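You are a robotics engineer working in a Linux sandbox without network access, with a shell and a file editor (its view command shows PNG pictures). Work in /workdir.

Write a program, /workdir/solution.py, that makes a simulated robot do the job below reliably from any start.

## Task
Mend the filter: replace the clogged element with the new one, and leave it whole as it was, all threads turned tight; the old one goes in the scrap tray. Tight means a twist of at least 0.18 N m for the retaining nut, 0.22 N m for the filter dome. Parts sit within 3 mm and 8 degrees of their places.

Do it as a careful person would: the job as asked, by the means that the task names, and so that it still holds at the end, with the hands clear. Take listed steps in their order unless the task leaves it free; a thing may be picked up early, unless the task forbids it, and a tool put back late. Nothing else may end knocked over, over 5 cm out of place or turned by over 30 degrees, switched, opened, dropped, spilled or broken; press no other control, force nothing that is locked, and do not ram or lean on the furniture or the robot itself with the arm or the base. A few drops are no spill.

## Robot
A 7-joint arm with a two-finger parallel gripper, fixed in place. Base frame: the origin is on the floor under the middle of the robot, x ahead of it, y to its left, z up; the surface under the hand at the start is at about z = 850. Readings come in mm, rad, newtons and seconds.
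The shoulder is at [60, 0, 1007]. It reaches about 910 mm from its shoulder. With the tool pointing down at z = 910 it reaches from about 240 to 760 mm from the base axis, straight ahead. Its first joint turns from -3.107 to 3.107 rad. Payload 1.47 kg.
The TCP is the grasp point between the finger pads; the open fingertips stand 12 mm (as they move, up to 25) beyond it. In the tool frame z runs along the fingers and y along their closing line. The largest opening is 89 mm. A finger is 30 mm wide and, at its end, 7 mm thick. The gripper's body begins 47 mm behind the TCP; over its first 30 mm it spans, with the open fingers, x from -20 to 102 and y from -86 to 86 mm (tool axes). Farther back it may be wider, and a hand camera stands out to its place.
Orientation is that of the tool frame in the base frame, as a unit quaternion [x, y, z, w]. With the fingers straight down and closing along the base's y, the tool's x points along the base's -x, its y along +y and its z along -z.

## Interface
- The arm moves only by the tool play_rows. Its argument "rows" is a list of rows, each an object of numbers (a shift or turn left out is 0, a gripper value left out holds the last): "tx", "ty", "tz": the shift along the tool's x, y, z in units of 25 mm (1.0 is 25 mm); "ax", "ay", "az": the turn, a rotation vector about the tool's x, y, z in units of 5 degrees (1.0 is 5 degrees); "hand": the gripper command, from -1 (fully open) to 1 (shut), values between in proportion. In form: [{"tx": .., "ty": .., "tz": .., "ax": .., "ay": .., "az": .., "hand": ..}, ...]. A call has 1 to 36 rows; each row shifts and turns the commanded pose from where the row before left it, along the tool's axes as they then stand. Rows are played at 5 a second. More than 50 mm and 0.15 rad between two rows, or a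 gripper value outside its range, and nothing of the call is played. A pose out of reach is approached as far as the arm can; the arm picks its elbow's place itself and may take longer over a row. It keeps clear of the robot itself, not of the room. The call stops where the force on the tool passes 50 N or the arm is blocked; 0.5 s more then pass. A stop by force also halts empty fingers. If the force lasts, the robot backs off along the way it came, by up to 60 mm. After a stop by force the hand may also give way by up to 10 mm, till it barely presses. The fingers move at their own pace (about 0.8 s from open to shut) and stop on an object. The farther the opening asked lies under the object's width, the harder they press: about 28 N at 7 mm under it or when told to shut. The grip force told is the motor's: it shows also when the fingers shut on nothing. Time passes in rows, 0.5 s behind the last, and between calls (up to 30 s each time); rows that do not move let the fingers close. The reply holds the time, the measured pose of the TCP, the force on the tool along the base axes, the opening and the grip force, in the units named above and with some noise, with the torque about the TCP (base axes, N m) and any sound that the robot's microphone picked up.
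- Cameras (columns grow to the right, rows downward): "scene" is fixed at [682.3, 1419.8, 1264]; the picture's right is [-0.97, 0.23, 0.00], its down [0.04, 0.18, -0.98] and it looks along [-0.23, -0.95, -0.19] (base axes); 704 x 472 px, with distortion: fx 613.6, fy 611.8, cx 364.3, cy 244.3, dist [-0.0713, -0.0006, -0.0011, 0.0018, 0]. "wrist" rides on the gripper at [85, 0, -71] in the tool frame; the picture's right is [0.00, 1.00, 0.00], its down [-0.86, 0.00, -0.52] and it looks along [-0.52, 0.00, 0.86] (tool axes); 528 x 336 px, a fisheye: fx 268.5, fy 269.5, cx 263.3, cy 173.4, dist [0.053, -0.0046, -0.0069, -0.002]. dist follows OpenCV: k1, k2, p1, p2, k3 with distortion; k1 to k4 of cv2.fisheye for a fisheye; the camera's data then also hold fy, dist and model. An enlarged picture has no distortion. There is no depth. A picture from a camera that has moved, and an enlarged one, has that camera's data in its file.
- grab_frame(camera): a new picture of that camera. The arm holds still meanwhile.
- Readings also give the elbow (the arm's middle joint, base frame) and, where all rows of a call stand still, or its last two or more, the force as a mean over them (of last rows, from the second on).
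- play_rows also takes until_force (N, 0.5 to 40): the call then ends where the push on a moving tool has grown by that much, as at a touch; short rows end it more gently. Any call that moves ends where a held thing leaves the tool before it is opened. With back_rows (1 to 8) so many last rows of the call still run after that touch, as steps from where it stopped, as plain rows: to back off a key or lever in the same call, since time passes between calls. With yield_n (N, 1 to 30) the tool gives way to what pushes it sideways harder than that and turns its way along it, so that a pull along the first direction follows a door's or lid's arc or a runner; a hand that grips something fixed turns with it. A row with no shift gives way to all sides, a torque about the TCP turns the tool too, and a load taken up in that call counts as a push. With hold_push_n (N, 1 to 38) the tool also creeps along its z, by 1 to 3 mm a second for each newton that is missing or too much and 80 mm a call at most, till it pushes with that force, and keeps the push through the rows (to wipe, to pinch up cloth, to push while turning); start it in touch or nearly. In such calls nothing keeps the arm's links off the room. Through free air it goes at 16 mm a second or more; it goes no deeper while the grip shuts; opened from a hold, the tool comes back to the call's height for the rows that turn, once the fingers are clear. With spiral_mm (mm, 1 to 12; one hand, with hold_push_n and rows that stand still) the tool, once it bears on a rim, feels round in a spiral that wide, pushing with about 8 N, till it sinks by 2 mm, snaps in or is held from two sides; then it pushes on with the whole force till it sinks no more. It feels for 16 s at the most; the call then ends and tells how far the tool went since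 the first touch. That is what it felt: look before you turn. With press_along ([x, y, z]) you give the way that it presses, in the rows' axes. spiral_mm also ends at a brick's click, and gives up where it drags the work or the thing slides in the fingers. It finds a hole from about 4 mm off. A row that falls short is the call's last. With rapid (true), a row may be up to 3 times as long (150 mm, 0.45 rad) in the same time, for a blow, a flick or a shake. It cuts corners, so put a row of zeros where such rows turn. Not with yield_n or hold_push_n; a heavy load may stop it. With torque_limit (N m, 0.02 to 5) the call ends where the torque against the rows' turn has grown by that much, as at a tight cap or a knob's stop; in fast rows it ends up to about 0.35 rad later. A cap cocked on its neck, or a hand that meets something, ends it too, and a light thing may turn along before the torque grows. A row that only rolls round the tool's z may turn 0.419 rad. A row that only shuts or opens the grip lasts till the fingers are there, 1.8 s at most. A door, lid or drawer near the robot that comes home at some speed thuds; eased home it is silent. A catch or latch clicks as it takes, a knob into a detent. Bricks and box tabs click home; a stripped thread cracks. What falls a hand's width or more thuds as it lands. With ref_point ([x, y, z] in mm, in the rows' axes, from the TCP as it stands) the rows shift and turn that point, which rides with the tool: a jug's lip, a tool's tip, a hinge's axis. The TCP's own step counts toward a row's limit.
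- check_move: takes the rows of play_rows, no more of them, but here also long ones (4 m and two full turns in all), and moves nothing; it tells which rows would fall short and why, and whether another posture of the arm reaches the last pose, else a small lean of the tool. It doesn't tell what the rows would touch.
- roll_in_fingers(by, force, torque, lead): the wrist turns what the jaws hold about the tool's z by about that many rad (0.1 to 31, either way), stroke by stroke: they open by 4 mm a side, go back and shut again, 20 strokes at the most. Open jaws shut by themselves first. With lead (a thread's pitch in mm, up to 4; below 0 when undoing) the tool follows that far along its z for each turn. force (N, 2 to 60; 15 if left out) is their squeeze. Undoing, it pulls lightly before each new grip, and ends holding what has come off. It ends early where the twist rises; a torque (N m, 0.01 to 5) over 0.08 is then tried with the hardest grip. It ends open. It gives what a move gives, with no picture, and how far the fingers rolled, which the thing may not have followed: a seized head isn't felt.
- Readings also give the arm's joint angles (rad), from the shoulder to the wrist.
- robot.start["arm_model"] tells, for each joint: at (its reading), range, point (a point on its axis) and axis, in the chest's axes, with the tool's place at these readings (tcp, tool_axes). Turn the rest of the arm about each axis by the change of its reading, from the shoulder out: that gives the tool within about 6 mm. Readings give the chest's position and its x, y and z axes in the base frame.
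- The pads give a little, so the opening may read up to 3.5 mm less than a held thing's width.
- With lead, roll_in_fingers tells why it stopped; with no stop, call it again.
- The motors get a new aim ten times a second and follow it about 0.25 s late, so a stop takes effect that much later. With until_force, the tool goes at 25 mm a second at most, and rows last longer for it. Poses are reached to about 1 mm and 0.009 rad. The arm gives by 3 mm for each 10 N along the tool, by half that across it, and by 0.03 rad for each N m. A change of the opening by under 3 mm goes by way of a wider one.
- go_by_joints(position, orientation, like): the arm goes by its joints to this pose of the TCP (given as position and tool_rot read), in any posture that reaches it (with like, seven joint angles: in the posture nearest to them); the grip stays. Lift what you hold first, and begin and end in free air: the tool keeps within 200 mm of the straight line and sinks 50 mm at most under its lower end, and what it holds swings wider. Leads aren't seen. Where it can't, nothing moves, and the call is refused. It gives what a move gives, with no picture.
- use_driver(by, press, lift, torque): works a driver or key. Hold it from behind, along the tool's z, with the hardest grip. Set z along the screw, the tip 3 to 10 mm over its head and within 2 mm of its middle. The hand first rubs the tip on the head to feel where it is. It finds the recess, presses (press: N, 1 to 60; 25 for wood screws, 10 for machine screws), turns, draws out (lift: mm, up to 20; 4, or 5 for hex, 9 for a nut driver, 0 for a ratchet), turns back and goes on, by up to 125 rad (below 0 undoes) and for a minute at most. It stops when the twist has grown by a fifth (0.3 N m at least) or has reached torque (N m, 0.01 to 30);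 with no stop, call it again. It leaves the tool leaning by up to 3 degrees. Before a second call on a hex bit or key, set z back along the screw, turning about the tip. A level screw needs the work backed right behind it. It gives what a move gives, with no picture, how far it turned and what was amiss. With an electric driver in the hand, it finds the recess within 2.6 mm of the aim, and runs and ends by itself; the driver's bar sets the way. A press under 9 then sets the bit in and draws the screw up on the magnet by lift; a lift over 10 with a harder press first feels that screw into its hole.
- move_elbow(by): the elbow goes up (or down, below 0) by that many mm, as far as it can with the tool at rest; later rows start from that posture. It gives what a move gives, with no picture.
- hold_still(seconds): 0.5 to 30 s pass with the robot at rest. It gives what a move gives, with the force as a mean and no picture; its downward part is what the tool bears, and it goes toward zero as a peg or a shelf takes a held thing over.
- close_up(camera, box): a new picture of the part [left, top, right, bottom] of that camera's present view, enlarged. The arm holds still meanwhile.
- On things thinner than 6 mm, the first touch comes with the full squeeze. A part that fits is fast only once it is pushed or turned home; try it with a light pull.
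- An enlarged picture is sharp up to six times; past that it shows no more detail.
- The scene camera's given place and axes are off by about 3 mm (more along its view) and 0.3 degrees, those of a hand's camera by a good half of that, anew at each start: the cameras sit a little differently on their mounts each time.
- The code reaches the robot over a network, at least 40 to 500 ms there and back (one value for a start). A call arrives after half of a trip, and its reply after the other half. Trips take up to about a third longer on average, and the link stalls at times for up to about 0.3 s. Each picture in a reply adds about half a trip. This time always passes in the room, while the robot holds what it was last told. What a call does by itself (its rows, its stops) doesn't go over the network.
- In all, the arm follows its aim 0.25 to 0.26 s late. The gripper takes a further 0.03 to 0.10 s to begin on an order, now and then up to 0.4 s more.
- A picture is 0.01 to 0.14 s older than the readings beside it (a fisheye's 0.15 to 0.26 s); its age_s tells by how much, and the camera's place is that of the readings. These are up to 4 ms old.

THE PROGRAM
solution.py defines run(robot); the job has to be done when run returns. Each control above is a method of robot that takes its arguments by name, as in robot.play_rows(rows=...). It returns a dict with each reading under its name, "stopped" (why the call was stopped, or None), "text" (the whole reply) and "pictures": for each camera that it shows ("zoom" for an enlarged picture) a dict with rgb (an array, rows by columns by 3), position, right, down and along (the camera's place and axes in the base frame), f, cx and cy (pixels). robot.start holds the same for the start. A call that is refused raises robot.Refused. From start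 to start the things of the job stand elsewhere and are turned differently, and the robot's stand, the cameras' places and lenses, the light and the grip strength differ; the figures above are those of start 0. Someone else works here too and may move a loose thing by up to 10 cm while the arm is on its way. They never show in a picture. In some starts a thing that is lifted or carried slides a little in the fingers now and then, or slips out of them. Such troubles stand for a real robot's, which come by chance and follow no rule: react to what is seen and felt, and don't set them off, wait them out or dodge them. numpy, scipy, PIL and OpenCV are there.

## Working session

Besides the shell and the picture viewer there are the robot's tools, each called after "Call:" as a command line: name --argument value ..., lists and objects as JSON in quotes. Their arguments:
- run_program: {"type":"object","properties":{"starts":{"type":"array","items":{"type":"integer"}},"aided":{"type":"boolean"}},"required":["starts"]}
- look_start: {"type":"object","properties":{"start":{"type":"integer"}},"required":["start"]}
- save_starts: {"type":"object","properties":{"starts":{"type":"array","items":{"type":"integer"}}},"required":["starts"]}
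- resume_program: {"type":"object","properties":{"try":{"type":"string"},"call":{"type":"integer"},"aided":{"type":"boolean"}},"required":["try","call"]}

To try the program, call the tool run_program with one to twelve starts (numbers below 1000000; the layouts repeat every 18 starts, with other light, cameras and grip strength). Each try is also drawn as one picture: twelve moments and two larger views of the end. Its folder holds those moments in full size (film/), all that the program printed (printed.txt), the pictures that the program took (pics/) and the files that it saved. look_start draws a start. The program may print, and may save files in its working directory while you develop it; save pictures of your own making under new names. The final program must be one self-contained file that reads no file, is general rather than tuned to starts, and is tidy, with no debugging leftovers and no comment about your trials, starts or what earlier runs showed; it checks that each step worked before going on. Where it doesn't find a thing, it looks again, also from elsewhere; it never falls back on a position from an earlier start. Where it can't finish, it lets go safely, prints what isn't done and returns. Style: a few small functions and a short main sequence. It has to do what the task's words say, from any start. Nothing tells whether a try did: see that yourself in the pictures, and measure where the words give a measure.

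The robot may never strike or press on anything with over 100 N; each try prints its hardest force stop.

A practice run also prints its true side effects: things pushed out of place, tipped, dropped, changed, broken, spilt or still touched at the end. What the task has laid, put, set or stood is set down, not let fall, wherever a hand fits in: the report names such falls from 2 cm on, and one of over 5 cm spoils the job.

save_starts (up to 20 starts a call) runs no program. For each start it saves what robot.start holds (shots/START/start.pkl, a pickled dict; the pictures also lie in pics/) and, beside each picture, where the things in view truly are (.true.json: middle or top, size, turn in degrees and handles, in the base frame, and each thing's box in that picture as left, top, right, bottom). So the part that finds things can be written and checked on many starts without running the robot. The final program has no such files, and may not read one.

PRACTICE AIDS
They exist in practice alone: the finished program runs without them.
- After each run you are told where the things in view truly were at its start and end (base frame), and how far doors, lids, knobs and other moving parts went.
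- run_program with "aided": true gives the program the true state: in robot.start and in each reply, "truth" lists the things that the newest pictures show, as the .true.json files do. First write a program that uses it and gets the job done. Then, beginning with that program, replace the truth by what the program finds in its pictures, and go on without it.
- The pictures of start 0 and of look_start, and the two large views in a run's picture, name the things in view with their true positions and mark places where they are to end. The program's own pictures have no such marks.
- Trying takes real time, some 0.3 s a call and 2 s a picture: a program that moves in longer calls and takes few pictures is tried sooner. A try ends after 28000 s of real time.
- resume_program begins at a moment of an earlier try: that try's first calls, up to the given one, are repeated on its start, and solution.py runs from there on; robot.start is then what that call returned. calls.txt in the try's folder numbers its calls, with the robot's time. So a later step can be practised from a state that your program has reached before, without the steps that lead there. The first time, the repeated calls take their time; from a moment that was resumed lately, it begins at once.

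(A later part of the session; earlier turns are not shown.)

```bash
cd /workdir/src; cat a_head.py b_see.py
```

```text
"""Mend the vacuum filter: dome off, nut off, element swapped, nut and dome on again and tight.

Lengths are in mm, angles in rad, twists in N m, places in the robot's base frame.
"""
from collections import namedtuple

import cv2
import numpy as np
from scipy.optimize import least_squares
from scipy.signal import fftconvolve
from scipy.sparse.csgraph import dijkstra
from scipy.spatial.transform import Rotation

BENCH = 850.0
TRAY_RIM = 28.0
STUD_TOP = BENCH + 94
CARRY = BENCH + 112         # a held part's foot passes over the filter at this height
HIGH = BENCH + 305          # the hand passes over the leaflet at this height
PAD = 16.0                  # the pads' working point lies this far beyond the TCP
STROKE = 1.5 * np.pi
UP = np.array([0.0, 0.0, 1.0])
random = np.random.default_rng(0)

# seat: height of the foot when fitted; hold: height of the pads over the foot;
# rings: circular edges as (radius, height over the foot); twist: what it is tightened to
Part = namedtuple("Part", "name width height seat hold rings pitch twist")
DOME = Part("filter dome", 54, 76, BENCH + 34, 40, ((27, 16), (23.6, 15), (26.5, 73)), 2.0, 0.38)
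NUT = Part("retaining nut", 30, 15, BENCH + 86, 10, ((14.6, 15), (3.4, 15)), 1.0, 0.29)
OLD = Part("clogged element", 32, 40, BENCH + 46, 18, ((16, 40), (7.4, 40)), 0.0, 0.0)
NEW = OLD._replace(name="new element")


class Failed(Exception):
    """The job cannot go on."""


class Dropped(Exception):
    """The part is not, or no longer, in the fingers."""


def point(xy, z):
    return np.array([xy[0], xy[1], z], float)


def distance(a, b):
    return np.linalg.norm(np.asarray(a)[..., :2] - np.asarray(b)[..., :2], axis=-1)


def grid(centre, reach, step):
    offsets = np.arange(-round(reach / step), round(reach / step) + 1) * step
    return np.dstack(np.meshgrid(centre[0] + offsets, centre[1] + offsets, indexing="ij"))


def peak(xy, score):
    best = np.unravel_index(score.argmax(), score.shape)
    return xy[best], score[best]


def ramp(value, full):
    return np.nan_to_num(np.clip(value / full, 0, 1))


def attitude(yaw, lean=0.0):
    """Fingers down, the camera's side toward yaw, the fingertips swung toward that side by lean."""
    return Rotation.from_euler("ZXY", np.stack(np.broadcast_arrays(yaw, np.pi, lean), -1))


# ---------------------------------------------------------------- seeing

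class View:
    """A picture as log brightness, blueness and redness, with the camera that took it."""

    def __init__(self, picture, correction=np.zeros(6)):
        self.picture = picture
        self.eye = np.array(picture["position"]) + correction[:3]
        self.axes = Rotation.from_rotvec(correction[3:]).apply([picture[k] for k in ("right", "down", "along")])
        smooth = cv2.GaussianBlur(picture["rgb"].astype(np.float32), (0, 0), 0.7)
        r, g, b = cv2.split(np.log(smooth + 12))
        self.tones = np.dstack([(r + g + b) / 3, b - (r + g) / 2, r - (g + b) / 2])
        self.tones[..., 1:] -= np.median(self.tones[..., 1:], (0, 1))

    def pixels(self, points):
        lens = self.picture
        x, y, z = np.moveaxis((points - self.eye) @ self.axes.T, -1, 0)
        off_axis = np.hypot(x, y) + 1e-9
        angle = np.arctan2(off_axis, z)
        k = lens.get("dist", np.zeros(4))
        if lens.get("model") == "fisheye":
            radius = angle * np.polyval([*k[::-1], 1], angle ** 2)
        else:
            radius = np.tan(angle) * np.polyval([k[1], k[0], 1], np.tan(angle) ** 2)
        scale = np.where(angle < 1.1, radius, 99) / off_axis
        return np.stack([lens["cx"] + lens["f"] * x * scale, lens["cy"] + lens.get("fy", lens["f"]) * y * scale], -1)

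    def sample(self, xy, z):
        """The tones at a grid of places at height z; nan outside the picture."""
        uv = self.pixels(np.dstack([xy, np.full(xy.shape[:2], z)])).astype(np.float32)
        return cv2.remap(self.tones, uv[..., 0], uv[..., 1], cv2.INTER_LINEAR, borderValue=(np.nan,) * 3)

    def probe(self, xy):
        """A function that samples (toward the camera, sideways, height) around each place of the grid."""
        front = self.eye[:2] - xy
        front /= np.linalg.norm(front, axis=-1, keepdims=True) + 1e-6
        side = front[..., ::-1] * [-1, 1]
        return lambda *spots: np.array([self.sample(xy + f * front + s * side, BENCH + h) for f, s, h in spots])


def filter_score(view, xy):
    """A blue nut on a dull element on a black block."""
    at = view.probe(xy)
    nut = at((0, -9, 98), (0, 9, 98), (-7, 0, 101), (10, 0, 97)).mean(0)
    beside = np.median(at((0, -22, 98), (0, 22, 98), (-26, 0, 105)), 0)
    body = at((16, -7, 62), (16, 7, 62)).mean(0)
    block = at((26, -12, 40), (26, 12, 40), (32, -16, 22), (32, 16, 22), (32, 0, 18)).mean(0)
    bench = np.median(at((85, 0, 0), (65, -60, 0), (65, 60, 0)), 0)
    return (ramp((nut - np.maximum(beside, body))[..., 1], 0.3)
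            * ramp((bench - block)[..., 0], 0.9) * ramp((body - block)[..., 0], 0.35))


def post_score(view, xy, step):
    """An upright 45 mm profile: a dark groove in each face that is seen, and its two outlines."""
    at = view.probe(xy)
    lines = {s: at(*[(0, s, h) for h in range(30, 400, 40)])[..., 0] for s in (-9, -3, 0, 3, 9)}
    seen = np.maximum(np.isfinite(lines[0]).sum(0), 3)
    groove = ramp(np.minimum(lines[-9], lines[9]) - lines[0], 0.6).sum(0) / seen
    edge = ramp(np.abs(lines[-3] - lines[3]), 0.3).sum(0) / seen
    front = (view.eye[:2] - xy) / (distance(view.eye, xy)[..., None] + 1e-6)
    best = 0
    for turn in np.arange(0, np.pi / 2, np.pi / 24):
        normals = np.array([(np.cos(a), np.sin(a)) for a in turn + np.arange(4) * np.pi / 2])
        grooves = weights = outlines = 0
        for n, m in zip(normals, np.roll(normals, 1, 0)):
            weight = np.clip(front @ n - 0.3, 0, 1)
            grooves += weight * np.roll(groove, -np.round(22 * n / step).astype(int), (0, 1))
            outlines += ((front @ n) * (front @ m) < 0) * np.roll(edge, -np.round(22 * (n + m) / step).astype(int), (0, 1))
            weights += weight
        best = np.maximum(best, grooves / (weights + 1e-6) * outlines / 2)
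    return cv2.dilate(best * (distance(view.eye, xy) > 50), np.ones((3, 3)))


def ring_score(view, centre, reach, step, radius, z):
    """How well the picture's edges follow a level circle, for centres on a grid."""
    spokes = grid((0, 0), radius + 2 * step, step) @ [1, 1j]
    ring = np.clip(1 - np.abs(np.abs(spokes) - radius) / step, 0, 1)
    flat = view.sample(grid(centre, (round(reach / step) + len(ring) // 2) * step, step), z)
    dx, dy = np.gradient(cv2.GaussianBlur(flat, (0, 0), 0.35 / step), step, axis=(0, 1))
    slope = np.nan_to_num(dx + 1j * dy)
    power = (np.abs(slope) ** 2).sum(2)
    edges = (slope ** 2).sum(2) / (power + 4e-4) * np.minimum(power / 0.25, 1) ** 0.15
    return fftconvolve(edges, ring / ring.sum() * np.exp(-2j * np.angle(spokes)), "valid").real


def fit_rings(view, part, foot, reach, step=0.2):
    """The axis of an upright part near foot, and how well it fits, from 0 to 1."""
    scores = [ring_score(view, foot, reach, step, radius, foot[2] + height) for radius, height in part.rings]
    return peak(grid(foot, reach, step), np.mean(scores, 0))


def has_colour(view, part, xy):
    """Whether a part at these places would show its colour: only the nut is blue, only the clogged element brown."""
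    at, radius, half = view.probe(xy), part.width / 2, part.height / 2
    top = at((radius - 5, 0, part.height), (0, radius - 5, part.height), (0, 5 - radius, part.height)).mean(0)
    side = at((radius, 0, half), (radius - 2, 7, half), (radius - 2, -7, half)).mean(0)
    return ((top[..., 1] > 0.3) == (part is NUT)) & ((side[..., 2] > 0.35) == (part is OLD))


def part_score(view, part, centre, reach):
    """How well an upright part on the bench fits, for places 2.5 mm apart."""
    edges = np.mean([ring_score(view, centre, reach, 1.25, radius, BENCH + height) for radius, height in part.rings], 0)
    return cv2.dilate(edges.clip(0), np.ones((3, 3)))[::2, ::2] * has_colour(view, part, grid(centre, reach, 2.5))


def is_free(view, spot):
    """Whether the bench is plain on the camera's side of a spot."""
    xy = grid(spot, 45, 2.5)
    tones = view.sample(xy, BENCH + 10)[(distance(xy, spot) < 45) & ((xy - spot) @ (view.eye[:2] - spot) > 0)]
    return (np.abs(tones - np.nanmedian(tones, 0)) > (0.7, 0.3, 0.3)).any(1).mean() < 0.05


def fit_tray(views, near, reach):
    """The middle of the red tray, or None."""
    xy = grid(near, reach, 2.0)
    red = np.nansum([np.sign(view.sample(xy, BENCH + TRAY_RIM)[..., 2] - 0.45) for view in views], 0) > 0
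    outlines, _ = cv2.findContours(red.astype(np.uint8), cv2.RETR_EXTERNAL, cv2.CHAIN_APPROX_SIMPLE)
    for outline in sorted(outlines, key=cv2.contourArea, reverse=True)[:1]:
        (column, row), sides, _ = cv2.minAreaRect(outline)
        if 40 < min(sides) and max(sides) < 72:
            return xy[round(row), round(column)]


def bare_bench(view, xy, centre):
    """The cells of the grid that belong to the featureless surface around centre."""
    flat = view.sample(xy, BENCH)
    slope = np.linalg.norm(np.gradient(flat, axis=(0, 1)), axis=(0, -1))
    smooth = (slope < 0.045) & (flat[..., 0] > np.nanmedian(flat[..., 0]) - 0.9)
    _, labels = cv2.connectedComponents(cv2.erode(smooth.astype(np.uint8), np.ones((3, 3))), connectivity=4)
    sizes = np.bincount(labels[distance(xy, centre) < 150], minlength=labels.max() + 1)
    return (labels > 0) & (sizes[labels] > 0.25 * sizes[1:].max(initial=0))
```

```bash
cd /workdir/src; cat c_arm.py d_move.py
```

```text
# ---------------------------------------------------------------- the arm's shape

class Body:
    """Kinematics from the robot's own model, and spheres that cover forearm and hand."""

    # (joint, along its axis, radius) and (x, y, z in the tool frame, radius)
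    LINKS = np.array([(3, 0, 55), (3, -45, 55), (5, -35, 48)] + [(4, -s, 46) for s in range(0, 301, 30)])
    HAND = np.array([(0, 0, -200, 48), (0, 0, -150, 48), (0, 0, -100, 46), (-48, 0, -90, 28), (50, 0, -95, 18),
                     (85, 0, -71, 28), (0, 38, -62, 28), (0, -38, -62, 28), (0, 45, -35, 22), (0, -45, -35, 22),
                     (0, 22, 2, 18), (0, -22, 2, 18)])

    def __init__(self, start):
        model, chest = start["arm_model"], np.array(start["chest position"])
        self.at = np.array(model["at"])
        self.limits = np.array(model["range"]).T * 0.98
        self.pivots = np.array(model["point"] + [model["tcp"]]) + chest
        self.axes = np.array(model["axis"]) / np.linalg.norm(model["axis"], axis=1, keepdims=True)
        self.tool = np.array(model["tool_axes"]).T
        self.shoulder = self.pivots[0]

    def forward(self, q):
        """For postures (..., 7): the joints' points followed by the TCP, their axes, the tool's frame."""
        turns = Rotation.from_rotvec(((q - self.at)[..., None] * self.axes).reshape(-1, 3)).as_matrix()
        turns = turns.reshape(q.shape + (3, 3))
        frame = np.broadcast_to(np.eye(3), q.shape[:-1] + (3, 3))
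        points, axes = [np.broadcast_to(self.shoulder, q.shape[:-1] + (3,))], []
        for i in range(7):
            frame = frame @ turns[..., i, :, :]
            axes.append(frame @ self.axes[i])
            points.append(points[-1] + frame @ (self.pivots[i + 1] - self.pivots[i]))
        return np.stack(points, -2), np.stack(axes, -2), frame @ self.tool

    def swivel(self, points):
        """How far the elbow is swung to the left of the upright plane through shoulder and wrist."""
        out = points[..., 5, :] - self.shoulder
        left = np.cross(UP, out)
        above = np.cross(out, left) / np.linalg.norm(out, axis=-1, keepdims=True)
        elbow = points[..., 3, :] - self.shoulder
        return np.arctan2((elbow * left).sum(-1), (elbow * above).sum(-1))

    def bearing(self, place):
        return np.arctan2(place[..., 1] - self.shoulder[1], place[..., 0] - self.shoulder[0])

    def inverse(self, places, frames, swivels, q=None):
        """Postures for n tool poses and elbow swivels, and which of them are well within reach."""
        if q is None:
            roll = self.bearing(places) - np.arctan2(frames[:, 1, 0], frames[:, 0, 0])
            q = np.stack(np.broadcast_arrays(self.bearing(places) + swivels, 0.5, -1.5 * swivels, 1.3, 0, 1.2,
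                                             (roll + np.pi) % (2 * np.pi) - np.pi), -1)
        for _ in range(16):
            points, _, tool = self.forward(q[:, None] + 1e-5 * np.eye(8, 7, -1))
            miss = np.concatenate([(points[..., 7, :] - places[:, None]) / 300,
                                   (tool - frames[:, None]).reshape(len(q), 8, 9),
                                   (self.swivel(points) - swivels[:, None])[..., None]], -1)
            slope = (miss[:, 1:] - miss[:, :1]) / 1e-5
            step = np.linalg.solve(slope @ slope.swapaxes(1, 2) + 1e-4 * np.eye(7), slope @ miss[:, 0, :, None])[..., 0]
            q = np.clip(q - step / np.maximum(1, np.abs(step).max(1, keepdims=True) / 0.5), *self.limits)
        return q, (np.abs(miss[:, 0]).max(1) < 1e-3) & (q[:, 3] < 2.85)

    def rooms(self, q, obstacles):
        """Gaps between each sphere and the nearest of some upright cylinders (x, y, radius, top)."""
        points, axes, tool = self.forward(q)
        joint = self.LINKS[:, 0]
        centres = np.concatenate([points[..., joint, :] + axes[..., joint, :] * self.LINKS[:, 1:2],
                                  points[..., 7:, :] + self.HAND[:, :3] @ tool.swapaxes(-1, -2)], -2)[..., None, :]
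        obstacles = np.reshape(obstacles, (-1, 4))
        aside, above = distance(centres, obstacles) - obstacles[:, 2], centres[..., 2] - obstacles[:, 3]
        gaps = np.where((aside > 0) & (above > 0), np.hypot(aside, above), np.maximum(aside, above))
        return gaps.min(-1, initial=500) - np.r_[self.LINKS[:, 2], self.HAND[:, 3]]

    def ease(self, q, post):
        """Postures that lead straight away from the post until there is room."""
        path = [q]
        while self.rooms(path[-1], post).min() < 20 and len(path) < 40:
            crowding = np.exp(-self.rooms(path[-1] + 1e-3 * np.eye(8, 7, -1), post) / 8).sum(1)
            slope = crowding[1:] - crowding[0]
            path.append(np.clip(path[-1] - 0.015 * slope / np.linalg.norm(slope), *self.limits))
        return path[:0:-8][::-1]

    def legs(self, starts, ends, post):
        """For straight moves in joint space: the least room to the post, the lowest TCP, the most lean."""
        count = int(np.abs(ends - starts).max() / 0.12) + 8
        q = np.linspace(starts, ends, count)
        points, _, tool = self.forward(q)
        return self.rooms(q, post).min((0, -1)), points[..., 7, 2].min(0), np.arccos(-tool[..., 2, 2].max(0) * 0.999)

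    def stations(self, q, toward, count):
        """Random postures of the same kind as q, high above the bench, between q and a bearing."""
        start = self.bearing(self.forward(q)[0][7])
        bearing = start + random.random(count) * (toward - start) + random.normal(0, 0.35, count)
        out = np.stack([np.cos(bearing), np.sin(bearing), 0 * bearing], -1) * random.triangular(160, 180, 480, (count, 1))
        places = point(self.shoulder, BENCH + 340) + out + random.uniform(0, 80, (count, 1)) * UP
        frames = attitude(bearing + random.uniform(-2.8, 2.8, count)).as_matrix()
        seeds = q + np.outer(bearing - start, np.eye(7)[0])
        postures, reached = self.inverse(places, frames, random.normal(0, 0.3, count), seeds)
        return postures[reached]

    def direct(self, q0, q1, post):
        """Postures that lead the TCP straight from q0 to q1 without nearing the post, or None."""
        for count in 2, 3, 5:
            path = np.linspace(q0, q1, count)
            points, _, tool = self.forward(path)
            needed = min(self.rooms(path[[0, -1]], post).min() - 3, 30)
            path, reached = self.inverse(np.linspace(*points[[0, -1], 7], count), tool, self.swivel(points), path)
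            room, lowest, _ = self.legs(path[:-1], path[1:], post)
            if reached[1:-1].all() and room.min() > needed and lowest.min() > points[[0, -1], 7, 2].min() - 8:
                return list(path[1:])

    def detour(self, q0, q1, post):
        """Postures high above the bench that lead from q0 round the post to q1, or None."""
        ends = np.array([q0, q1])
        tcp = self.forward(ends)[0][:, 7]
        needed, floor = min(self.rooms(ends, post).min() - 3, 15), tcp[:, 2].min() - 10
        nodes = np.vstack([np.linspace(q0, q1, 40) + random.normal(0, 0.2, (40, 7)),
                           self.stations(q0, self.bearing(tcp[1]), 90), self.stations(q1, self.bearing(tcp[0]), 90)])
        nodes = np.clip(nodes, *self.limits)
        nodes = np.vstack([ends, nodes[self.forward(nodes)[0][:, 7, 2] > HIGH]])
        length = np.linalg.norm(nodes[:, None] - nodes, axis=-1)
        linked = (length.argsort().argsort() < 12) | (random.random(length.shape) < 0.04)
        linked[:2] = True
        i, j = np.nonzero(np.triu(linked | linked.T, 1))
        room, lowest, lean = self.legs(nodes[i], nodes[j], post)
        costs = np.zeros_like(length)
        costs[i, j] = ((room > needed) & (lowest > floor)) * (0.3 + length[i, j] + lean + np.clip(35 - room, 0, None) / 10)
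        _, after = dijkstra(costs, directed=False, indices=1, return_predecessors=True)
        path = [0]
        while after[path[-1]] >= 0:
            path.append(after[path[-1]])
        return list(nodes[path[1:]]) or None


# ---------------------------------------------------------------- moving

class Arm:
    """The robot, with what it holds and the post that it has to keep off."""

    def __init__(self, robot):
        self.robot, self.reply, self.body = robot, robot.start, Body(robot.start)
        self.post = []
        self.hand = -1.0
        self.held = None
        self.mount = np.zeros(6)        # error of the hand camera's place and aim, in the tool frame
        self.first = self.position, self.rotation, View(robot.start["pictures"]["wrist"])

    @property
    def position(self):
        return np.array(self.reply["position"])

    @property
    def rotation(self):
        return Rotation.from_quat(self.reply["tool_rot"])

    @property
    def posture(self):
        return np.array(self.reply["joint angles"])

    @property
    def pads(self):
        return self.position + self.rotation.apply(PAD * UP)

    def look(self, at=None, radius=40):
        """A view from the hand camera: all of it, or enlarged around a point."""
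        if at is None:
            picture = self.robot.grab_frame(camera="wrist")["pictures"]["wrist"]
        else:
            position, rotation, view = self.first
            at = position + (rotation * self.rotation.inv()).apply(at - self.position)
            half = min(int(radius * view.picture["f"] / np.linalg.norm(at - view.eye)), 160)
            u, v = np.clip(view.pixels(at), half, np.array(view.tones.shape[1::-1]) - half).astype(int).tolist()
            picture = self.robot.close_up(camera="wrist", box=[u - half, v - half, u + half, v + half])["pictures"]["zoom"]
        return View(picture, self.rotation.apply(self.mount.reshape(2, 3)).ravel())

    def heed(self, reply):
        """Take in a reply; tell whether a touch or a twist ended the call."""
        self.reply, why = reply, reply["stopped"] or ""
        if self.held and ("left the tool" in why or reply["opening"] < self.held.width - 8):
            part, self.held = self.held, None
            raise Dropped(f"the {part.name} slipped out")
        if "blocked" in why:
            raise Failed(why)
        return bool(why)

    def play(self, rows, **options):
        return self.heed(self.robot.play_rows(rows=[dict(row, hand=self.hand) for row in rows], **options))

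    def glide(self, pads, rotation=None, step=15.0, **options):
        """Move the pads' working point in a straight line."""
        start, rotation = self.rotation, self.rotation if rotation is None else rotation
        shift = pads - rotation.apply(PAD * UP) - self.position
        turn = (start.inv() * rotation).as_rotvec()
        count = int(np.clip(np.ceil(max(np.linalg.norm(shift) / step, np.linalg.norm(turn) / 0.1)), 1, 35))
        rows = [np.r_[(start * Rotation.from_rotvec(turn * i / count)).inv().apply(shift) / 25, np.degrees(turn) / 5]
                for i in range(count)]
        names = "tx", "ty", "tz", "ax", "ay", "az"
        return self.play([dict(zip(names, (row / count).tolist())) for row in rows] + [{}], **options)

    def settle(self, pads, rotation, within=0.7):
        """Work off what the last move left, in free air."""
        for _ in range(4):
            miss = (self.pads - pads) * [1, 1, 0.35]
            if np.linalg.norm(miss) < within and (self.rotation * rotation.inv()).magnitude() < 0.01:
                return
            self.glide(pads, rotation)

    def feel(self, pads, rotation, step=2.0):
        """Go gently toward a place; tell whether something is in the way."""
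        for _ in range(6):
            before = self.position
            if not self.glide(pads, rotation, step, until_force=4):
                return False
            if np.linalg.norm(self.position - before) < 1.0:
                break
        return True

    def rise(self, z):
        if self.pads[2] < z - 3:
            self.glide(point(self.pads, z))

    def roll(self, angle, push=0.0, step=0.4, **options):
        """Turn about the tool's axis, clockwise from above, after a push along it."""
        count = int(abs(angle) / step) + 1
        rows = [{"tz": push / 25}] * bool(push) + [{"az": float(np.degrees(angle) / 5 / count)}] * count
        return self.play(rows + [{}], **options)

    def weigh(self, lift=0.0):
        """The mean upward force on the tool, after raising it by so much."""
        self.play([{"tz": -lift / 25}] + [{}] * 4)
        return self.reply.get("mean force", self.reply["force"])[2]

    def grope(self):
        """Feel round in a spiral, pressing straight down, till the held part sinks into place."""
        self.play([{}] * 3, hold_push_n=8, spiral_mm=4, press_along=self.rotation.inv().apply(-UP).tolist())

    def open(self, width):
        self.held, self.hand = None, float(np.clip(1 - 2 * width / 89, -1, 1))
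        for _ in range(3):
            self.play([{}])
            if abs(self.reply["opening"] - width) < 4:
                return

    def grip(self, part):
        self.hand = 1.0
        self.play([{}])
        if abs(self.reply["opening"] - part.width) > 5:
            raise Dropped(f"the fingers missed the {part.name}")
        self.held = part

    def jump(self, q, hop=1.2):
        """Go straight to a posture, by the joints."""
        hops = int(np.abs(q - self.posture)[:6].max() / hop) + 1
        for step in np.linspace(self.posture, q, hops + 1)[1:]:
            points, _, tool = self.body.forward(step)
            if self.heed(self.robot.go_by_joints(position=points[7].tolist(), like=step.tolist(),
                                                 orientation=Rotation.from_matrix(tool).as_quat().tolist())):
                raise Failed(self.reply["stopped"])

    def go(self, q):
        """Go to a posture, round the post where need be."""
        for attempt in range(15):
            try:
                for step in self.body.ease(self.posture, self.post):
                    self.jump(step)
                route = None if attempt % 2 else self.body.direct(self.posture, q, self.post)
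                if not route:
                    self.rise(HIGH)
                    route = self.body.detour(self.posture, q, self.post)
                for step in route or []:
                    self.jump(step, 1.2 / (1 + attempt % 3))
                if route:
                    return
            except self.robot.Refused:
                pass
        raise Failed("there is no clear way past the post")

    def ways(self, places, leans=(0.0,), turns=np.linspace(-2.75, 2.75, 15), things=()):
        """Attitudes, each with its first posture, that bring the pads to all the places; the roomiest first."""
        places, found = np.atleast_2d(places), []
        turn, swivel = (a.ravel() for a in np.meshgrid(turns, [0, -0.35, 0.35, -0.7, 0.7, -1.1, 1.1]))
        for lean in leans:
            rotations = attitude(self.body.bearing(places[0]) + turn, lean)
            solved = [self.body.inverse(place - rotations.apply(PAD * UP), rotations.as_matrix(), swivel) for place in places]
            q, reached = np.array([s[0] for s in solved]), np.all([s[1] for s in solved], 0)
            to_post = self.body.rooms(q, self.post).min((0, 2))
            to_things = self.body.rooms(q[-1], things).min(1)
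            merit = (3 * np.minimum(to_things, 15) + np.minimum(to_post, 35) + 0.5 * np.minimum(to_post, 100)
                     - 80 * abs(lean) - 15 * np.abs(swivel) - 3 * np.abs(q[0] - self.posture).sum(1))
            found += [(merit[i], turn[i], rotations[i], q[0, i]) for i in np.flatnonzero(reached & (to_post > 10))]
            if any(way[0] > 70 for way in found):
                break
        best = []
        for way in sorted(found, key=lambda way: -way[0]):
            if all(abs(way[1] - other[1]) > 0.7 for other in best):
                best.append(way)
        if not best:
            raise Failed(f"no posture reaches {places[-1].round()}")
        return [way[2:] for way in best]
```

```bash
cd /workdir/src; cat e_job.py dbg.py build.sh ed.py
```

```text
# ---------------------------------------------------------------- finding things

def find_post(arm, scene):
    """Place the post from two sides or more; where it is not ahead of the camera, look behind."""
    xy = grid(arm.position, 570, 3.0)
    weights = (1 + cv2.dilate(post_score(scene, xy, 3.0), np.ones((3, 3)))) * (distance(xy, arm.position) > 65)
    votes = post_score(arm.first[2], xy, 3.0)
    spot, sureness = peak(xy, votes * weights)
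    if sureness < 0.7:
        arm.glide(arm.pads - arm.rotation.apply([60, 0, 0]), until_force=6)
        turns = -np.sign(arm.posture[6]) * np.array([1.8, 1.4])
    elif distance(spot, arm.position) > 100:
        turns = [-0.9 * np.sign(arm.rotation.inv().apply(point(spot - arm.position[:2], 0))[1])]
    else:
        turns = []
    for turn in turns:
        arm.jump(np.clip(arm.posture + turn * np.eye(7)[6], *arm.body.limits))
        votes += post_score(arm.look(), xy, 3.0) * (distance(xy, arm.position) > 65)
    spot, sureness = peak(xy, votes * weights)
    arm.post = [(*spot, 30, 3000)] if sureness > 0.6 else []


def find_filter(arm, scene):
    """The filter's rough place: from the start's pictures, confirmed by its nut from high above."""
    xy, shoulder = grid((400, 0), 700, 4.0), arm.body.shoulder[:2]
    votes = sum(np.sqrt(cv2.dilate(filter_score(view, xy), np.ones((5, 5)))) for view in (scene, arm.first[2]))
    votes *= (distance(xy, shoulder) > 250) & (distance(xy, shoulder) < 720)
    for step in arm.body.ease(arm.posture, arm.post):
        arm.jump(step)
    arm.rise(HIGH)
    for attempt in range(6):
        foot = point(peak(xy, votes)[0], NUT.seat)
        perch = shoulder + (foot[:2] - shoulder) * min(0.9, 540 / distance(foot, shoulder))
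        ways = arm.ways(point(perch, HIGH), turns=[-2.2, -1.4, 1.4, 2.2])
        arm.go(ways[attempt % len(ways)][1])
        spot, fit = fit_rings(arm.look(foot + NUT.height * UP, 75), NUT, foot, 48, 0.3)
        if fit > 0.35:
            return spot
        votes += np.sqrt(cv2.dilate(filter_score(arm.look(), xy), np.ones((3, 3))))
        votes *= 1 - 0.5 * (distance(xy, foot) < 45)
    raise Failed("the filter is not to be seen")


def calibrate(arm, axis):
    """Sight the nut from several sides and heights: this gives both its axis and the camera's error."""
    top, sights = NUT.seat + NUT.height, []
    for z, turn in (top + 110, 2.1), (top + 110, 0), (top + 110, -2.1), (top + 35, -2.6), (top + 35, -0.9), \
            (top + 35, 0.9), (top + 35, 2.6):
        arm.go(arm.ways(point(axis, z), turns=[turn])[0][1])
        view = arm.look(point(axis, top), 30 if sights else 45)
        seen, fit = fit_rings(view, NUT, point(axis, NUT.seat), 7 if sights else 20)
        if fit > 0.25:
            axis = axis if sights else seen
            sights.append((arm.rotation, view.eye, point(seen, top) - view.eye))

    def misses(guess):
        out = [guess[2:5] / 15, guess[5:] / 0.03]
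        for rotation, eye, ray in sights:
            eye, ray = eye + rotation.apply(guess[2:5]), ray + np.cross(rotation.apply(guess[5:]), ray)
            out.append((eye + ray * (top - eye[2]) / ray[2])[:2] - guess[:2])
        return np.concatenate(out)

    result = least_squares(misses, np.r_[axis, np.zeros(6)], loss="cauchy", f_scale=0.4, x_scale="jac")
    if (np.linalg.norm(result.fun[6:].reshape(-1, 2), axis=1) < 0.7).sum() < 4:
        raise Failed("the filter's axis cannot be made out")
    arm.mount = result.x[2:]
    return result.x[:2]


class Bench:
    """Where the filter, the tray and the loose parts are, and where the bench is bare."""

    def __init__(self, arm):
        self.arm = arm
        scene = View(arm.robot.start["pictures"]["scene"])
        arm.open(0)
        find_post(arm, scene)
        rough = find_filter(arm, scene)
        arm.open(89)
        self.axis = calibrate(arm, rough)
        self.xy = grid(self.axis, 380, 2.5)
        self.places = {NEW: None}
        self.survey()

    def survey(self):
        """Look all round from over the filter."""
        arm, views = self.arm, []
        arm.rise(CARRY + 25)
        for turn in np.sign(arm.posture[6] + 1e-6) * np.array([-2.2, -0.75, 0.75, 2.2]):
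            arm.go(arm.ways(point(self.axis, BENCH + 210), turns=[turn])[0][1])
            views.append(arm.look())
        self.views = views
        self.bare = np.any([bare_bench(view, self.xy, self.axis) for view in views], 0)
        on_bench = ramp(cv2.blur(self.bare.astype(np.float32), (41, 41)), 0.5) * (distance(self.xy, self.axis) > 48)
        self.tray = fit_tray(views, self.axis, 380)
        for part in self.places:
            votes = sum(part_score(view, part, self.axis, 380) for view in views)
            spot, sureness = peak(self.xy, votes * on_bench)
            self.places[part] = spot if sureness > 0.7 else None

    def things(self, other_than=None):
        """Upright cylinders (x, y, radius, top) over all that stands on the bench."""
        depth = cv2.distanceTransform((~self.bare).astype(np.uint8), cv2.DIST_L2, 3)[::6, ::6] * 2.5
        xy = self.xy[::6, ::6]
        tall = (depth > 22) & (depth < 130) & (distance(xy, self.axis) > 70)
        things = [(*self.axis, 45, BENCH + 40), (*self.axis, 20, BENCH + 102)]
        if self.tray is not None:
            tall &= distance(xy, self.tray) > 75
            things.append((*self.tray, 68, BENCH + TRAY_RIM))
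        things += [(*spot, part.width / 2, BENCH + part.height) for part, spot in self.places.items()
                   if spot is not None and part is not other_than]
        return things + [(*spot, 8, BENCH + 1.4 * d) for spot, d in zip(xy[tall], depth[tall])]

    def free_spot(self, taken):
        """A bare place near the filter, away from other things and easy to reach."""
        shoulder = self.arm.body.shoulder[:2]
        merit = (1.5 * np.minimum(cv2.distanceTransform(self.bare.astype(np.uint8), cv2.DIST_L2, 3) * 2.5, 70)
                 - np.abs(distance(self.xy, self.axis) - 120) - 2 * np.clip(np.abs(distance(self.xy, shoulder) - 500) - 120, 0, None))
        others = [spot for spot in [*self.places.values(), *taken] if spot is not None]
        merit += np.min([np.minimum(distance(self.xy, spot), 110) for spot in others] or [0], 0) * 1.5
        for post in self.arm.post:
            out = self.xy - shoulder
            share = np.clip(out @ (post[:2] - shoulder) / (out * out).sum(-1), 0, 1)
            merit += np.minimum(distance(shoulder + share[..., None] * out, post), 140)
        return peak(self.xy, merit * self.bare)[0]


# ---------------------------------------------------------------- handling

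class Job:
    def __init__(self, arm):
        self.arm, self.bench = arm, Bench(arm)
        self.lean = self.hold = 0.0         # of the present grip: the tool's lean, the pads' height over the foot
        self.strokes = {}

    def hover(self, foot, **options):
        """Carry the held part to over a place; returns the tool's attitude there."""
        self.arm.rise(CARRY + self.hold)
        rotation, q = self.arm.ways([point(foot, CARRY + self.hold), foot + self.hold * UP], [self.lean], **options)[0]
        self.arm.go(q)
        return rotation

    def let_go(self, part):
        self.arm.open(part.width + 16)
        self.arm.glide(self.arm.pads + (part.height - self.hold + 15) * UP, step=8)
        self.arm.rise(CARRY + 25)

    def set_down(self, part, foot, rotation):
        """Lower the held part till it stands, and let go; False where it does not come to rest at that height."""
        arm, pads = self.arm, foot + self.hold * UP
        if not arm.feel(pads + 15 * UP, rotation, step=5):
            if arm.feel(pads - 8 * UP, rotation):
                self.let_go(part)
                return True
        return False

    def park(self, part):
        """Stand the held part on a free spot."""
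        bench, taken = self.bench, []
        for _ in range(4):
            spot = bench.free_spot(taken)
            bench.places[part] = None
            rotation = self.hover(point(spot, BENCH), things=bench.things())
            if is_free(self.arm.look(), spot) and self.set_down(part, point(spot, BENCH), rotation):
                bench.places[part] = spot
                return
            taken.append(spot)
        raise Failed(f"there is no place for the {part.name}")

    def scrap(self, part):
        """Stand the held part in the tray."""
        bench = self.bench
        for _ in range(5):
            if bench.tray is None:
                bench.survey()
                continue
            aim = bench.tray
            rotation = self.hover(point(aim, BENCH + 4))
            bench.tray = fit_tray([self.arm.look()], aim, 200)
            if bench.tray is not None and distance(bench.tray, aim) < 20:
                if self.set_down(part, point(bench.tray, BENCH + 4), rotation):
                    return
        raise Failed("the scrap tray cannot be made out")

    def fetch(self, part):
        """Find the part on the bench and lift it; False where it is not on the bench."""
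        arm, bench = self.arm, self.bench
        for attempt in range(4):
            if attempt or bench.places.get(part) is None:
                bench.places[part] = None
                bench.survey()
                if bench.places[part] is None:
                    return False
            foot = point(bench.places[part], BENCH)
            arm.open(part.width + 24)
            for rotation, q in arm.ways([point(foot, CARRY + part.hold + 3), foot + part.hold * UP], (0, 0.25, 0.4, 0.6),
                                        things=bench.things(part))[:2]:
                arm.go(q)
                if self.pick(part, foot, rotation):
                    return True
                arm.rise(CARRY + 25)
        raise Failed(f"the {part.name} cannot be picked up")

    def sight(self, part, foot, reach):
        """Where the part's foot is, near the place expected; None where it is not seen there."""
        view = self.arm.look(foot + part.height / 2 * UP, 0.8 * part.width + 2 * reach)
        xy, fit = fit_rings(view, part, foot, reach)
        if fit > 0.28 and (foot[2] > BENCH or has_colour(view, part, xy[None, None])):
            return point(xy, foot[2])

    def pick(self, part, foot, rotation):
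        """Look, go down to just over the part, look again and grip it."""
        arm = self.arm
        self.lean = float(np.arcsin(rotation.apply([1, 0, 0])[2]))
        self.hold = max(part.hold, 10 + 15 * abs(np.sin(self.lean)))
        for reach, height in (14, part.height + 14), (6, self.hold):
            foot = self.sight(part, foot, reach)
            if foot is None or arm.feel(foot + height * UP, rotation, step=4):
                return False
            arm.settle(foot + height * UP, rotation, 0.9)
        arm.grip(part)
        self.offset = arm.rotation.inv().apply(foot - arm.pads) * [1, 0, 1]
        return True

    def reach_around(self, part, turn, raised=0.0):
        """Put the open fingers around a part on the filter; returns the pads' place and the attitude."""
        arm, pads = self.arm, point(self.bench.axis, part.seat + part.hold + raised)
        self.lean, self.hold = 0.0, part.hold
        arm.rise(CARRY + 25)
        arm.open(part.width + 16)
        rotation, q = arm.ways([point(pads, CARRY + 25), pads], turns=[turn])[0]
        arm.go(q)
        if arm.feel(pads, rotation, step=4):
            raise Failed(f"something is in the way of the {part.name}")
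        arm.settle(pads, rotation)
        return pads, rotation

    def regrip(self, part, pads, rotation):
        """Let go, roll back the short of the last joint's range to the attitude, and grip again."""
        arm = self.arm
        arm.open(part.width + 12)
        back = (arm.rotation.inv() * rotation).as_rotvec()[2]
        wanted = arm.body.bearing(pads) - np.arctan2(*rotation.apply([1, 0, 0])[1::-1])
        wanted = (wanted + np.pi) % (2 * np.pi) - np.pi - arm.posture[6]
        arm.roll(back + 2 * np.pi * round((wanted - back) / (2 * np.pi)))
        arm.settle(pads, rotation, 0.9)
        arm.grip(part)

    def unscrew(self, part):
        """Undo the part stroke by stroke till a light pull lifts it."""
        arm, lead = self.arm, part.pitch * STROKE / (2 * np.pi)
        pads, rotation = self.reach_around(part, -2.2)
        free = arm.weigh()
        arm.grip(part)
        for stroke in range(1, 16):
            if arm.roll(-STROKE, push=-lead - 0.5, torque_limit=1.5):
                raise Failed(f"the {part.name} does not turn")
            if arm.weigh(lift=2.0) > free - 2.5 and not arm.feel(arm.pads + 8 * UP, arm.rotation):
                self.strokes.setdefault(part, stroke)
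                return
            self.regrip(part, pads + lead * stroke * UP, rotation)
        raise Failed(f"the {part.name} does not come off")

    def take_off(self, part):
        if part.pitch:
            self.unscrew(part)
        else:
            self.reach_around(part, 0.0)
            self.arm.grip(part)
        if self.arm.feel(point(self.arm.pads, CARRY + self.hold), self.arm.rotation, step=4):
            raise Failed(f"the {part.name} sticks")

    def put_on(self, part):
        """Lower the held part till it is seated or its thread holds it; False where it has slid or catches."""
        arm = self.arm
        rotation = self.hover(point(self.bench.axis, part.seat), **({"turns": [2.2]} if part.pitch else {}))
        expected = arm.pads + arm.rotation.apply(self.offset)
        seen = self.sight(part, expected, 7)
        if seen is None or distance(seen, expected) > 3:
            return False
        seated = point(self.bench.axis, part.seat) - rotation.apply(self.offset) - (seen - expected) / 2
        free = arm.weigh()
        above = seated + (18 if part is DOME else STUD_TOP + 6 - part.seat) * UP
        if not arm.feel(above, rotation, step=4):
            arm.settle(above, rotation)
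        arm.feel(seated - 4 * UP, rotation)
        for attempt in range(3):
            if attempt:
                arm.grope()
            if arm.weigh(lift=3.0) < free - 2.5 if part.pitch else arm.pads[2] - seated[2] < 4.5:
                return True
        return False

    def tighten(self, part):
        """Turn on in small steps till the wrist bears the part's twist."""
        borne = [0, 0]
        for _ in range(18):
            self.arm.roll(0.035)
            borne.append(self.arm.reply["wrist_torque"][2])
            if np.mean(borne[-3:]) > part.twist:
                return True
        return False

    def screw_on(self, part):
        arm, lead = self.arm, part.pitch * STROKE / (2 * np.pi)
        rotation = attitude(np.arctan2(*arm.rotation.apply([1, 0, 0])[1::-1]))
        self.hold = part.hold
        for stroke in range(self.strokes[part] + 5):
            self.regrip(part, point(self.bench.axis, part.seat + part.hold + max(6 - lead * stroke, 0)), rotation)
            if arm.roll(STROKE, push=lead + 0.7, step=0.25, torque_limit=0.2) and self.tighten(part):
                return
        raise Failed(f"the {part.name} does not come tight")

    def sits(self, part):
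        """Whether the part is seen on its seat."""
        foot = point(self.bench.axis, part.seat)
        for _, q in self.arm.ways(point(foot, CARRY + 35))[:3]:
            self.arm.go(q)
            seen = self.sight(part, foot, 7)
            if seen is not None and distance(seen, foot) < 2:
                return True
        return False

    def remove(self, part, put_away):
        on_filter = True
        for _ in range(5):
            try:
                if on_filter or not self.fetch(part):
                    self.take_off(part)
                return put_away(part)
            except Dropped as trouble:
                print(trouble)
                self.arm.open(part.width + 24)
                on_filter = False
        raise Failed(f"the {part.name} keeps slipping out")

    def install(self, part):
        for _ in range(7):
            try:
                if not self.fetch(part):
                    if not part.pitch and self.sits(part):
                        return
                    self.take_off(part)
                elif self.put_on(part):
                    if part.pitch:
                        self.screw_on(part)
                    self.let_go(part)
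                    self.bench.places.pop(part)
                    if self.sits(part):
                        return
                    self.take_off(part)
                self.park(part)
            except Dropped as trouble:
                print(trouble)
                self.arm.open(part.width + 24)
                self.bench.places[part] = None
        raise Failed(f"the {part.name} does not go on")


def run(robot):
    arm = Arm(robot)
    job = Job(arm)
    job.remove(DOME, job.park)
    job.remove(NUT, job.park)
    job.remove(OLD, job.scrap)
    job.bench.places.pop(OLD, None)
    for part in NEW, NUT, DOME:
        job.install(part)
    arm.rise(BENCH + 210)


# ======== development hooks
import time as _time, traceback as _tb
np.set_printoptions(precision=2, suppress=True, linewidth=200)
_print = print
_log = open('log.txt', 'w')
def print(*a):
    _print(*a, file=_log, flush=True)
    if not str(a[0]).startswith(('#', '==', '  ')): _print(*a)
_S = {"n": 0, "truth": {}}


class _Spy:
    def __init__(self, robot):
        self._r = robot; self.start = robot.start; self.Refused = robot.Refused
        self._truth(robot.start)

    def _truth(self, r):
        for t in r.get("truth") or []:
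            if "centre" not in t: continue
            old = _S["truth"].get(t["name"]); new = (np.array(t["centre"]), t["tilt"])
            if old is None or np.abs(old[0] - new[0]).max() > (1.5 if t["name"] in ("leaflet", "scrap tray") else 25) or abs(old[1] - new[1]) > 10:
                print("      TRUTH", t["name"], t["centre"], "tilt", t["tilt"])
                _S["truth"][t["name"]] = new

    def __getattr__(self, name):
        def call(**k):
            _S["n"] += 1
            try:
                r = getattr(self._r, name)(**k)
            except self.Refused as e:
                print(f"#{_S['n']} {name} REFUSED {e}"); raise
            if "position" in r:
                R = Rotation.from_quat(r["tool_rot"]).as_matrix(); arm = _S.get("arm")
                x = [l[:110] for l in r["text"].split("\n") if l.strip() and not l.startswith(("chest", "elbow", "joints allow", "t:", "position", "tool_rot", "force", "mean force", "wrist_t", "opening", "gripper_f", "joint ang", "stops so", "hardest"))]
                q = np.array(r["joint angles"])
                extra = f"sw {arm.body.swivel(arm.body.forward(q)[0]):.2f} room {arm.body.rooms(q, arm.post).min():.0f}" if arm else ""
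                opts = {a: b for a, b in k.items() if a not in ("rows", "position", "orientation", "like")}
                print(f"#{_S['n']} {name[:4]}{len(k.get('rows', []))} {opts or ''} t{r['t']} {r['position']} y{np.degrees(np.arctan2(R[1,0],R[0,0])):.0f} l{np.round(R[:2,2]*1000).astype(int)} F{r.get('mean force', r['force'])} T{r['wrist_torque'][2]} o{r['opening']} g{r['gripper_force']} j7 {q[6]:.2f} {extra} {'; '.join(x)}")
            else:
                print(f"#{_S['n']} {name}")
            self._truth(r)
            return r
        return call


def _trace(owner, name, show=lambda *a, **k: ""):
    f = getattr(owner, name) if not isinstance(owner, dict) else owner[name]
    def g(*a, **k):
        names = [x.name for x in a if isinstance(x, Part)]
        if not isinstance(owner, dict): print("==", name, *names)
        r = f(*a, **k)
        print("  ->", name, *names, show(r, *a, **k))
        return r
    if isinstance(owner, dict): owner[name] = g
    else: setattr(owner, name, g)


_G = globals()
_trace(_G, "fit_rings", lambda r, v, p, foot, *a: f"foot {foot} d {r[0]-foot[:2]} fit {r[1]:.2f}")
_trace(_G, "is_free", lambda r, *a: r)
_hc = has_colour
def has_colour(view, part, xy):
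    if xy.size == 2: print("  colour", view.probe(xy)((part.width / 2, 0, part.height / 2)).ravel(), _hc(view, part, xy))
    return _hc(view, part, xy)
_trace(_G, "fit_tray", lambda r, *a: r)
_trace(_G, "find_post", lambda r, arm, s: np.array(arm.post))
_trace(_G, "find_filter", lambda r, *a: r)
_trace(_G, "calibrate", lambda r, arm, a: f"{r} MOUNT {arm.mount[:3].round(3).tolist()+arm.mount[3:].round(5).tolist()}")
_trace(Bench, "survey", lambda r, b: {p.name: v for p, v in b.places.items()})
_trace(Body, "detour", lambda r, *a: r and len(r))
_trace(Bench, "free_spot", lambda r, *a: r)
for _n in ("park", "scrap", "fetch", "pick", "unscrew", "put_on", "tighten", "screw_on", "sits", "set_down"):
    _trace(Job, _n, lambda r, *a, **k: r)
_init = Arm.__init__
def _arm_init(self, robot):
    _init(self, robot); _S["arm"] = self
Arm.__init__ = _arm_init
_ls = least_squares
def least_squares(*a, **k):
    r = _ls(*a, **k); print("  residuals", r.fun[6:]); return r
_run = run
def run(robot):
    try:
        _run(_Spy(robot))
    except Exception:
        print('\n'.join(l for l in _tb.format_exc().split('\n') if not set(l) <= set(' ~^'))[-160:])
#!/bin/sh
cd /workdir/src
cat a_head.py b_see.py c_arm.py d_move.py e_job.py "$@" > ../solution.py
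python -c "import ast;ast.parse(open('/workdir/solution.py').read())" && wc -l ../solution.py
def sub(f,a,b):
    s=open(f).read(); assert s.count(a)==1,(f,a,s.count(a)); open(f,'w').write(s.replace(a,b))
def block(f,start,end,new):
    s=open(f).read(); i=s.index(start); j=s.index(end,i+1) if end else len(s); open(f,'w').write(s[:i]+new+s[j:])
```

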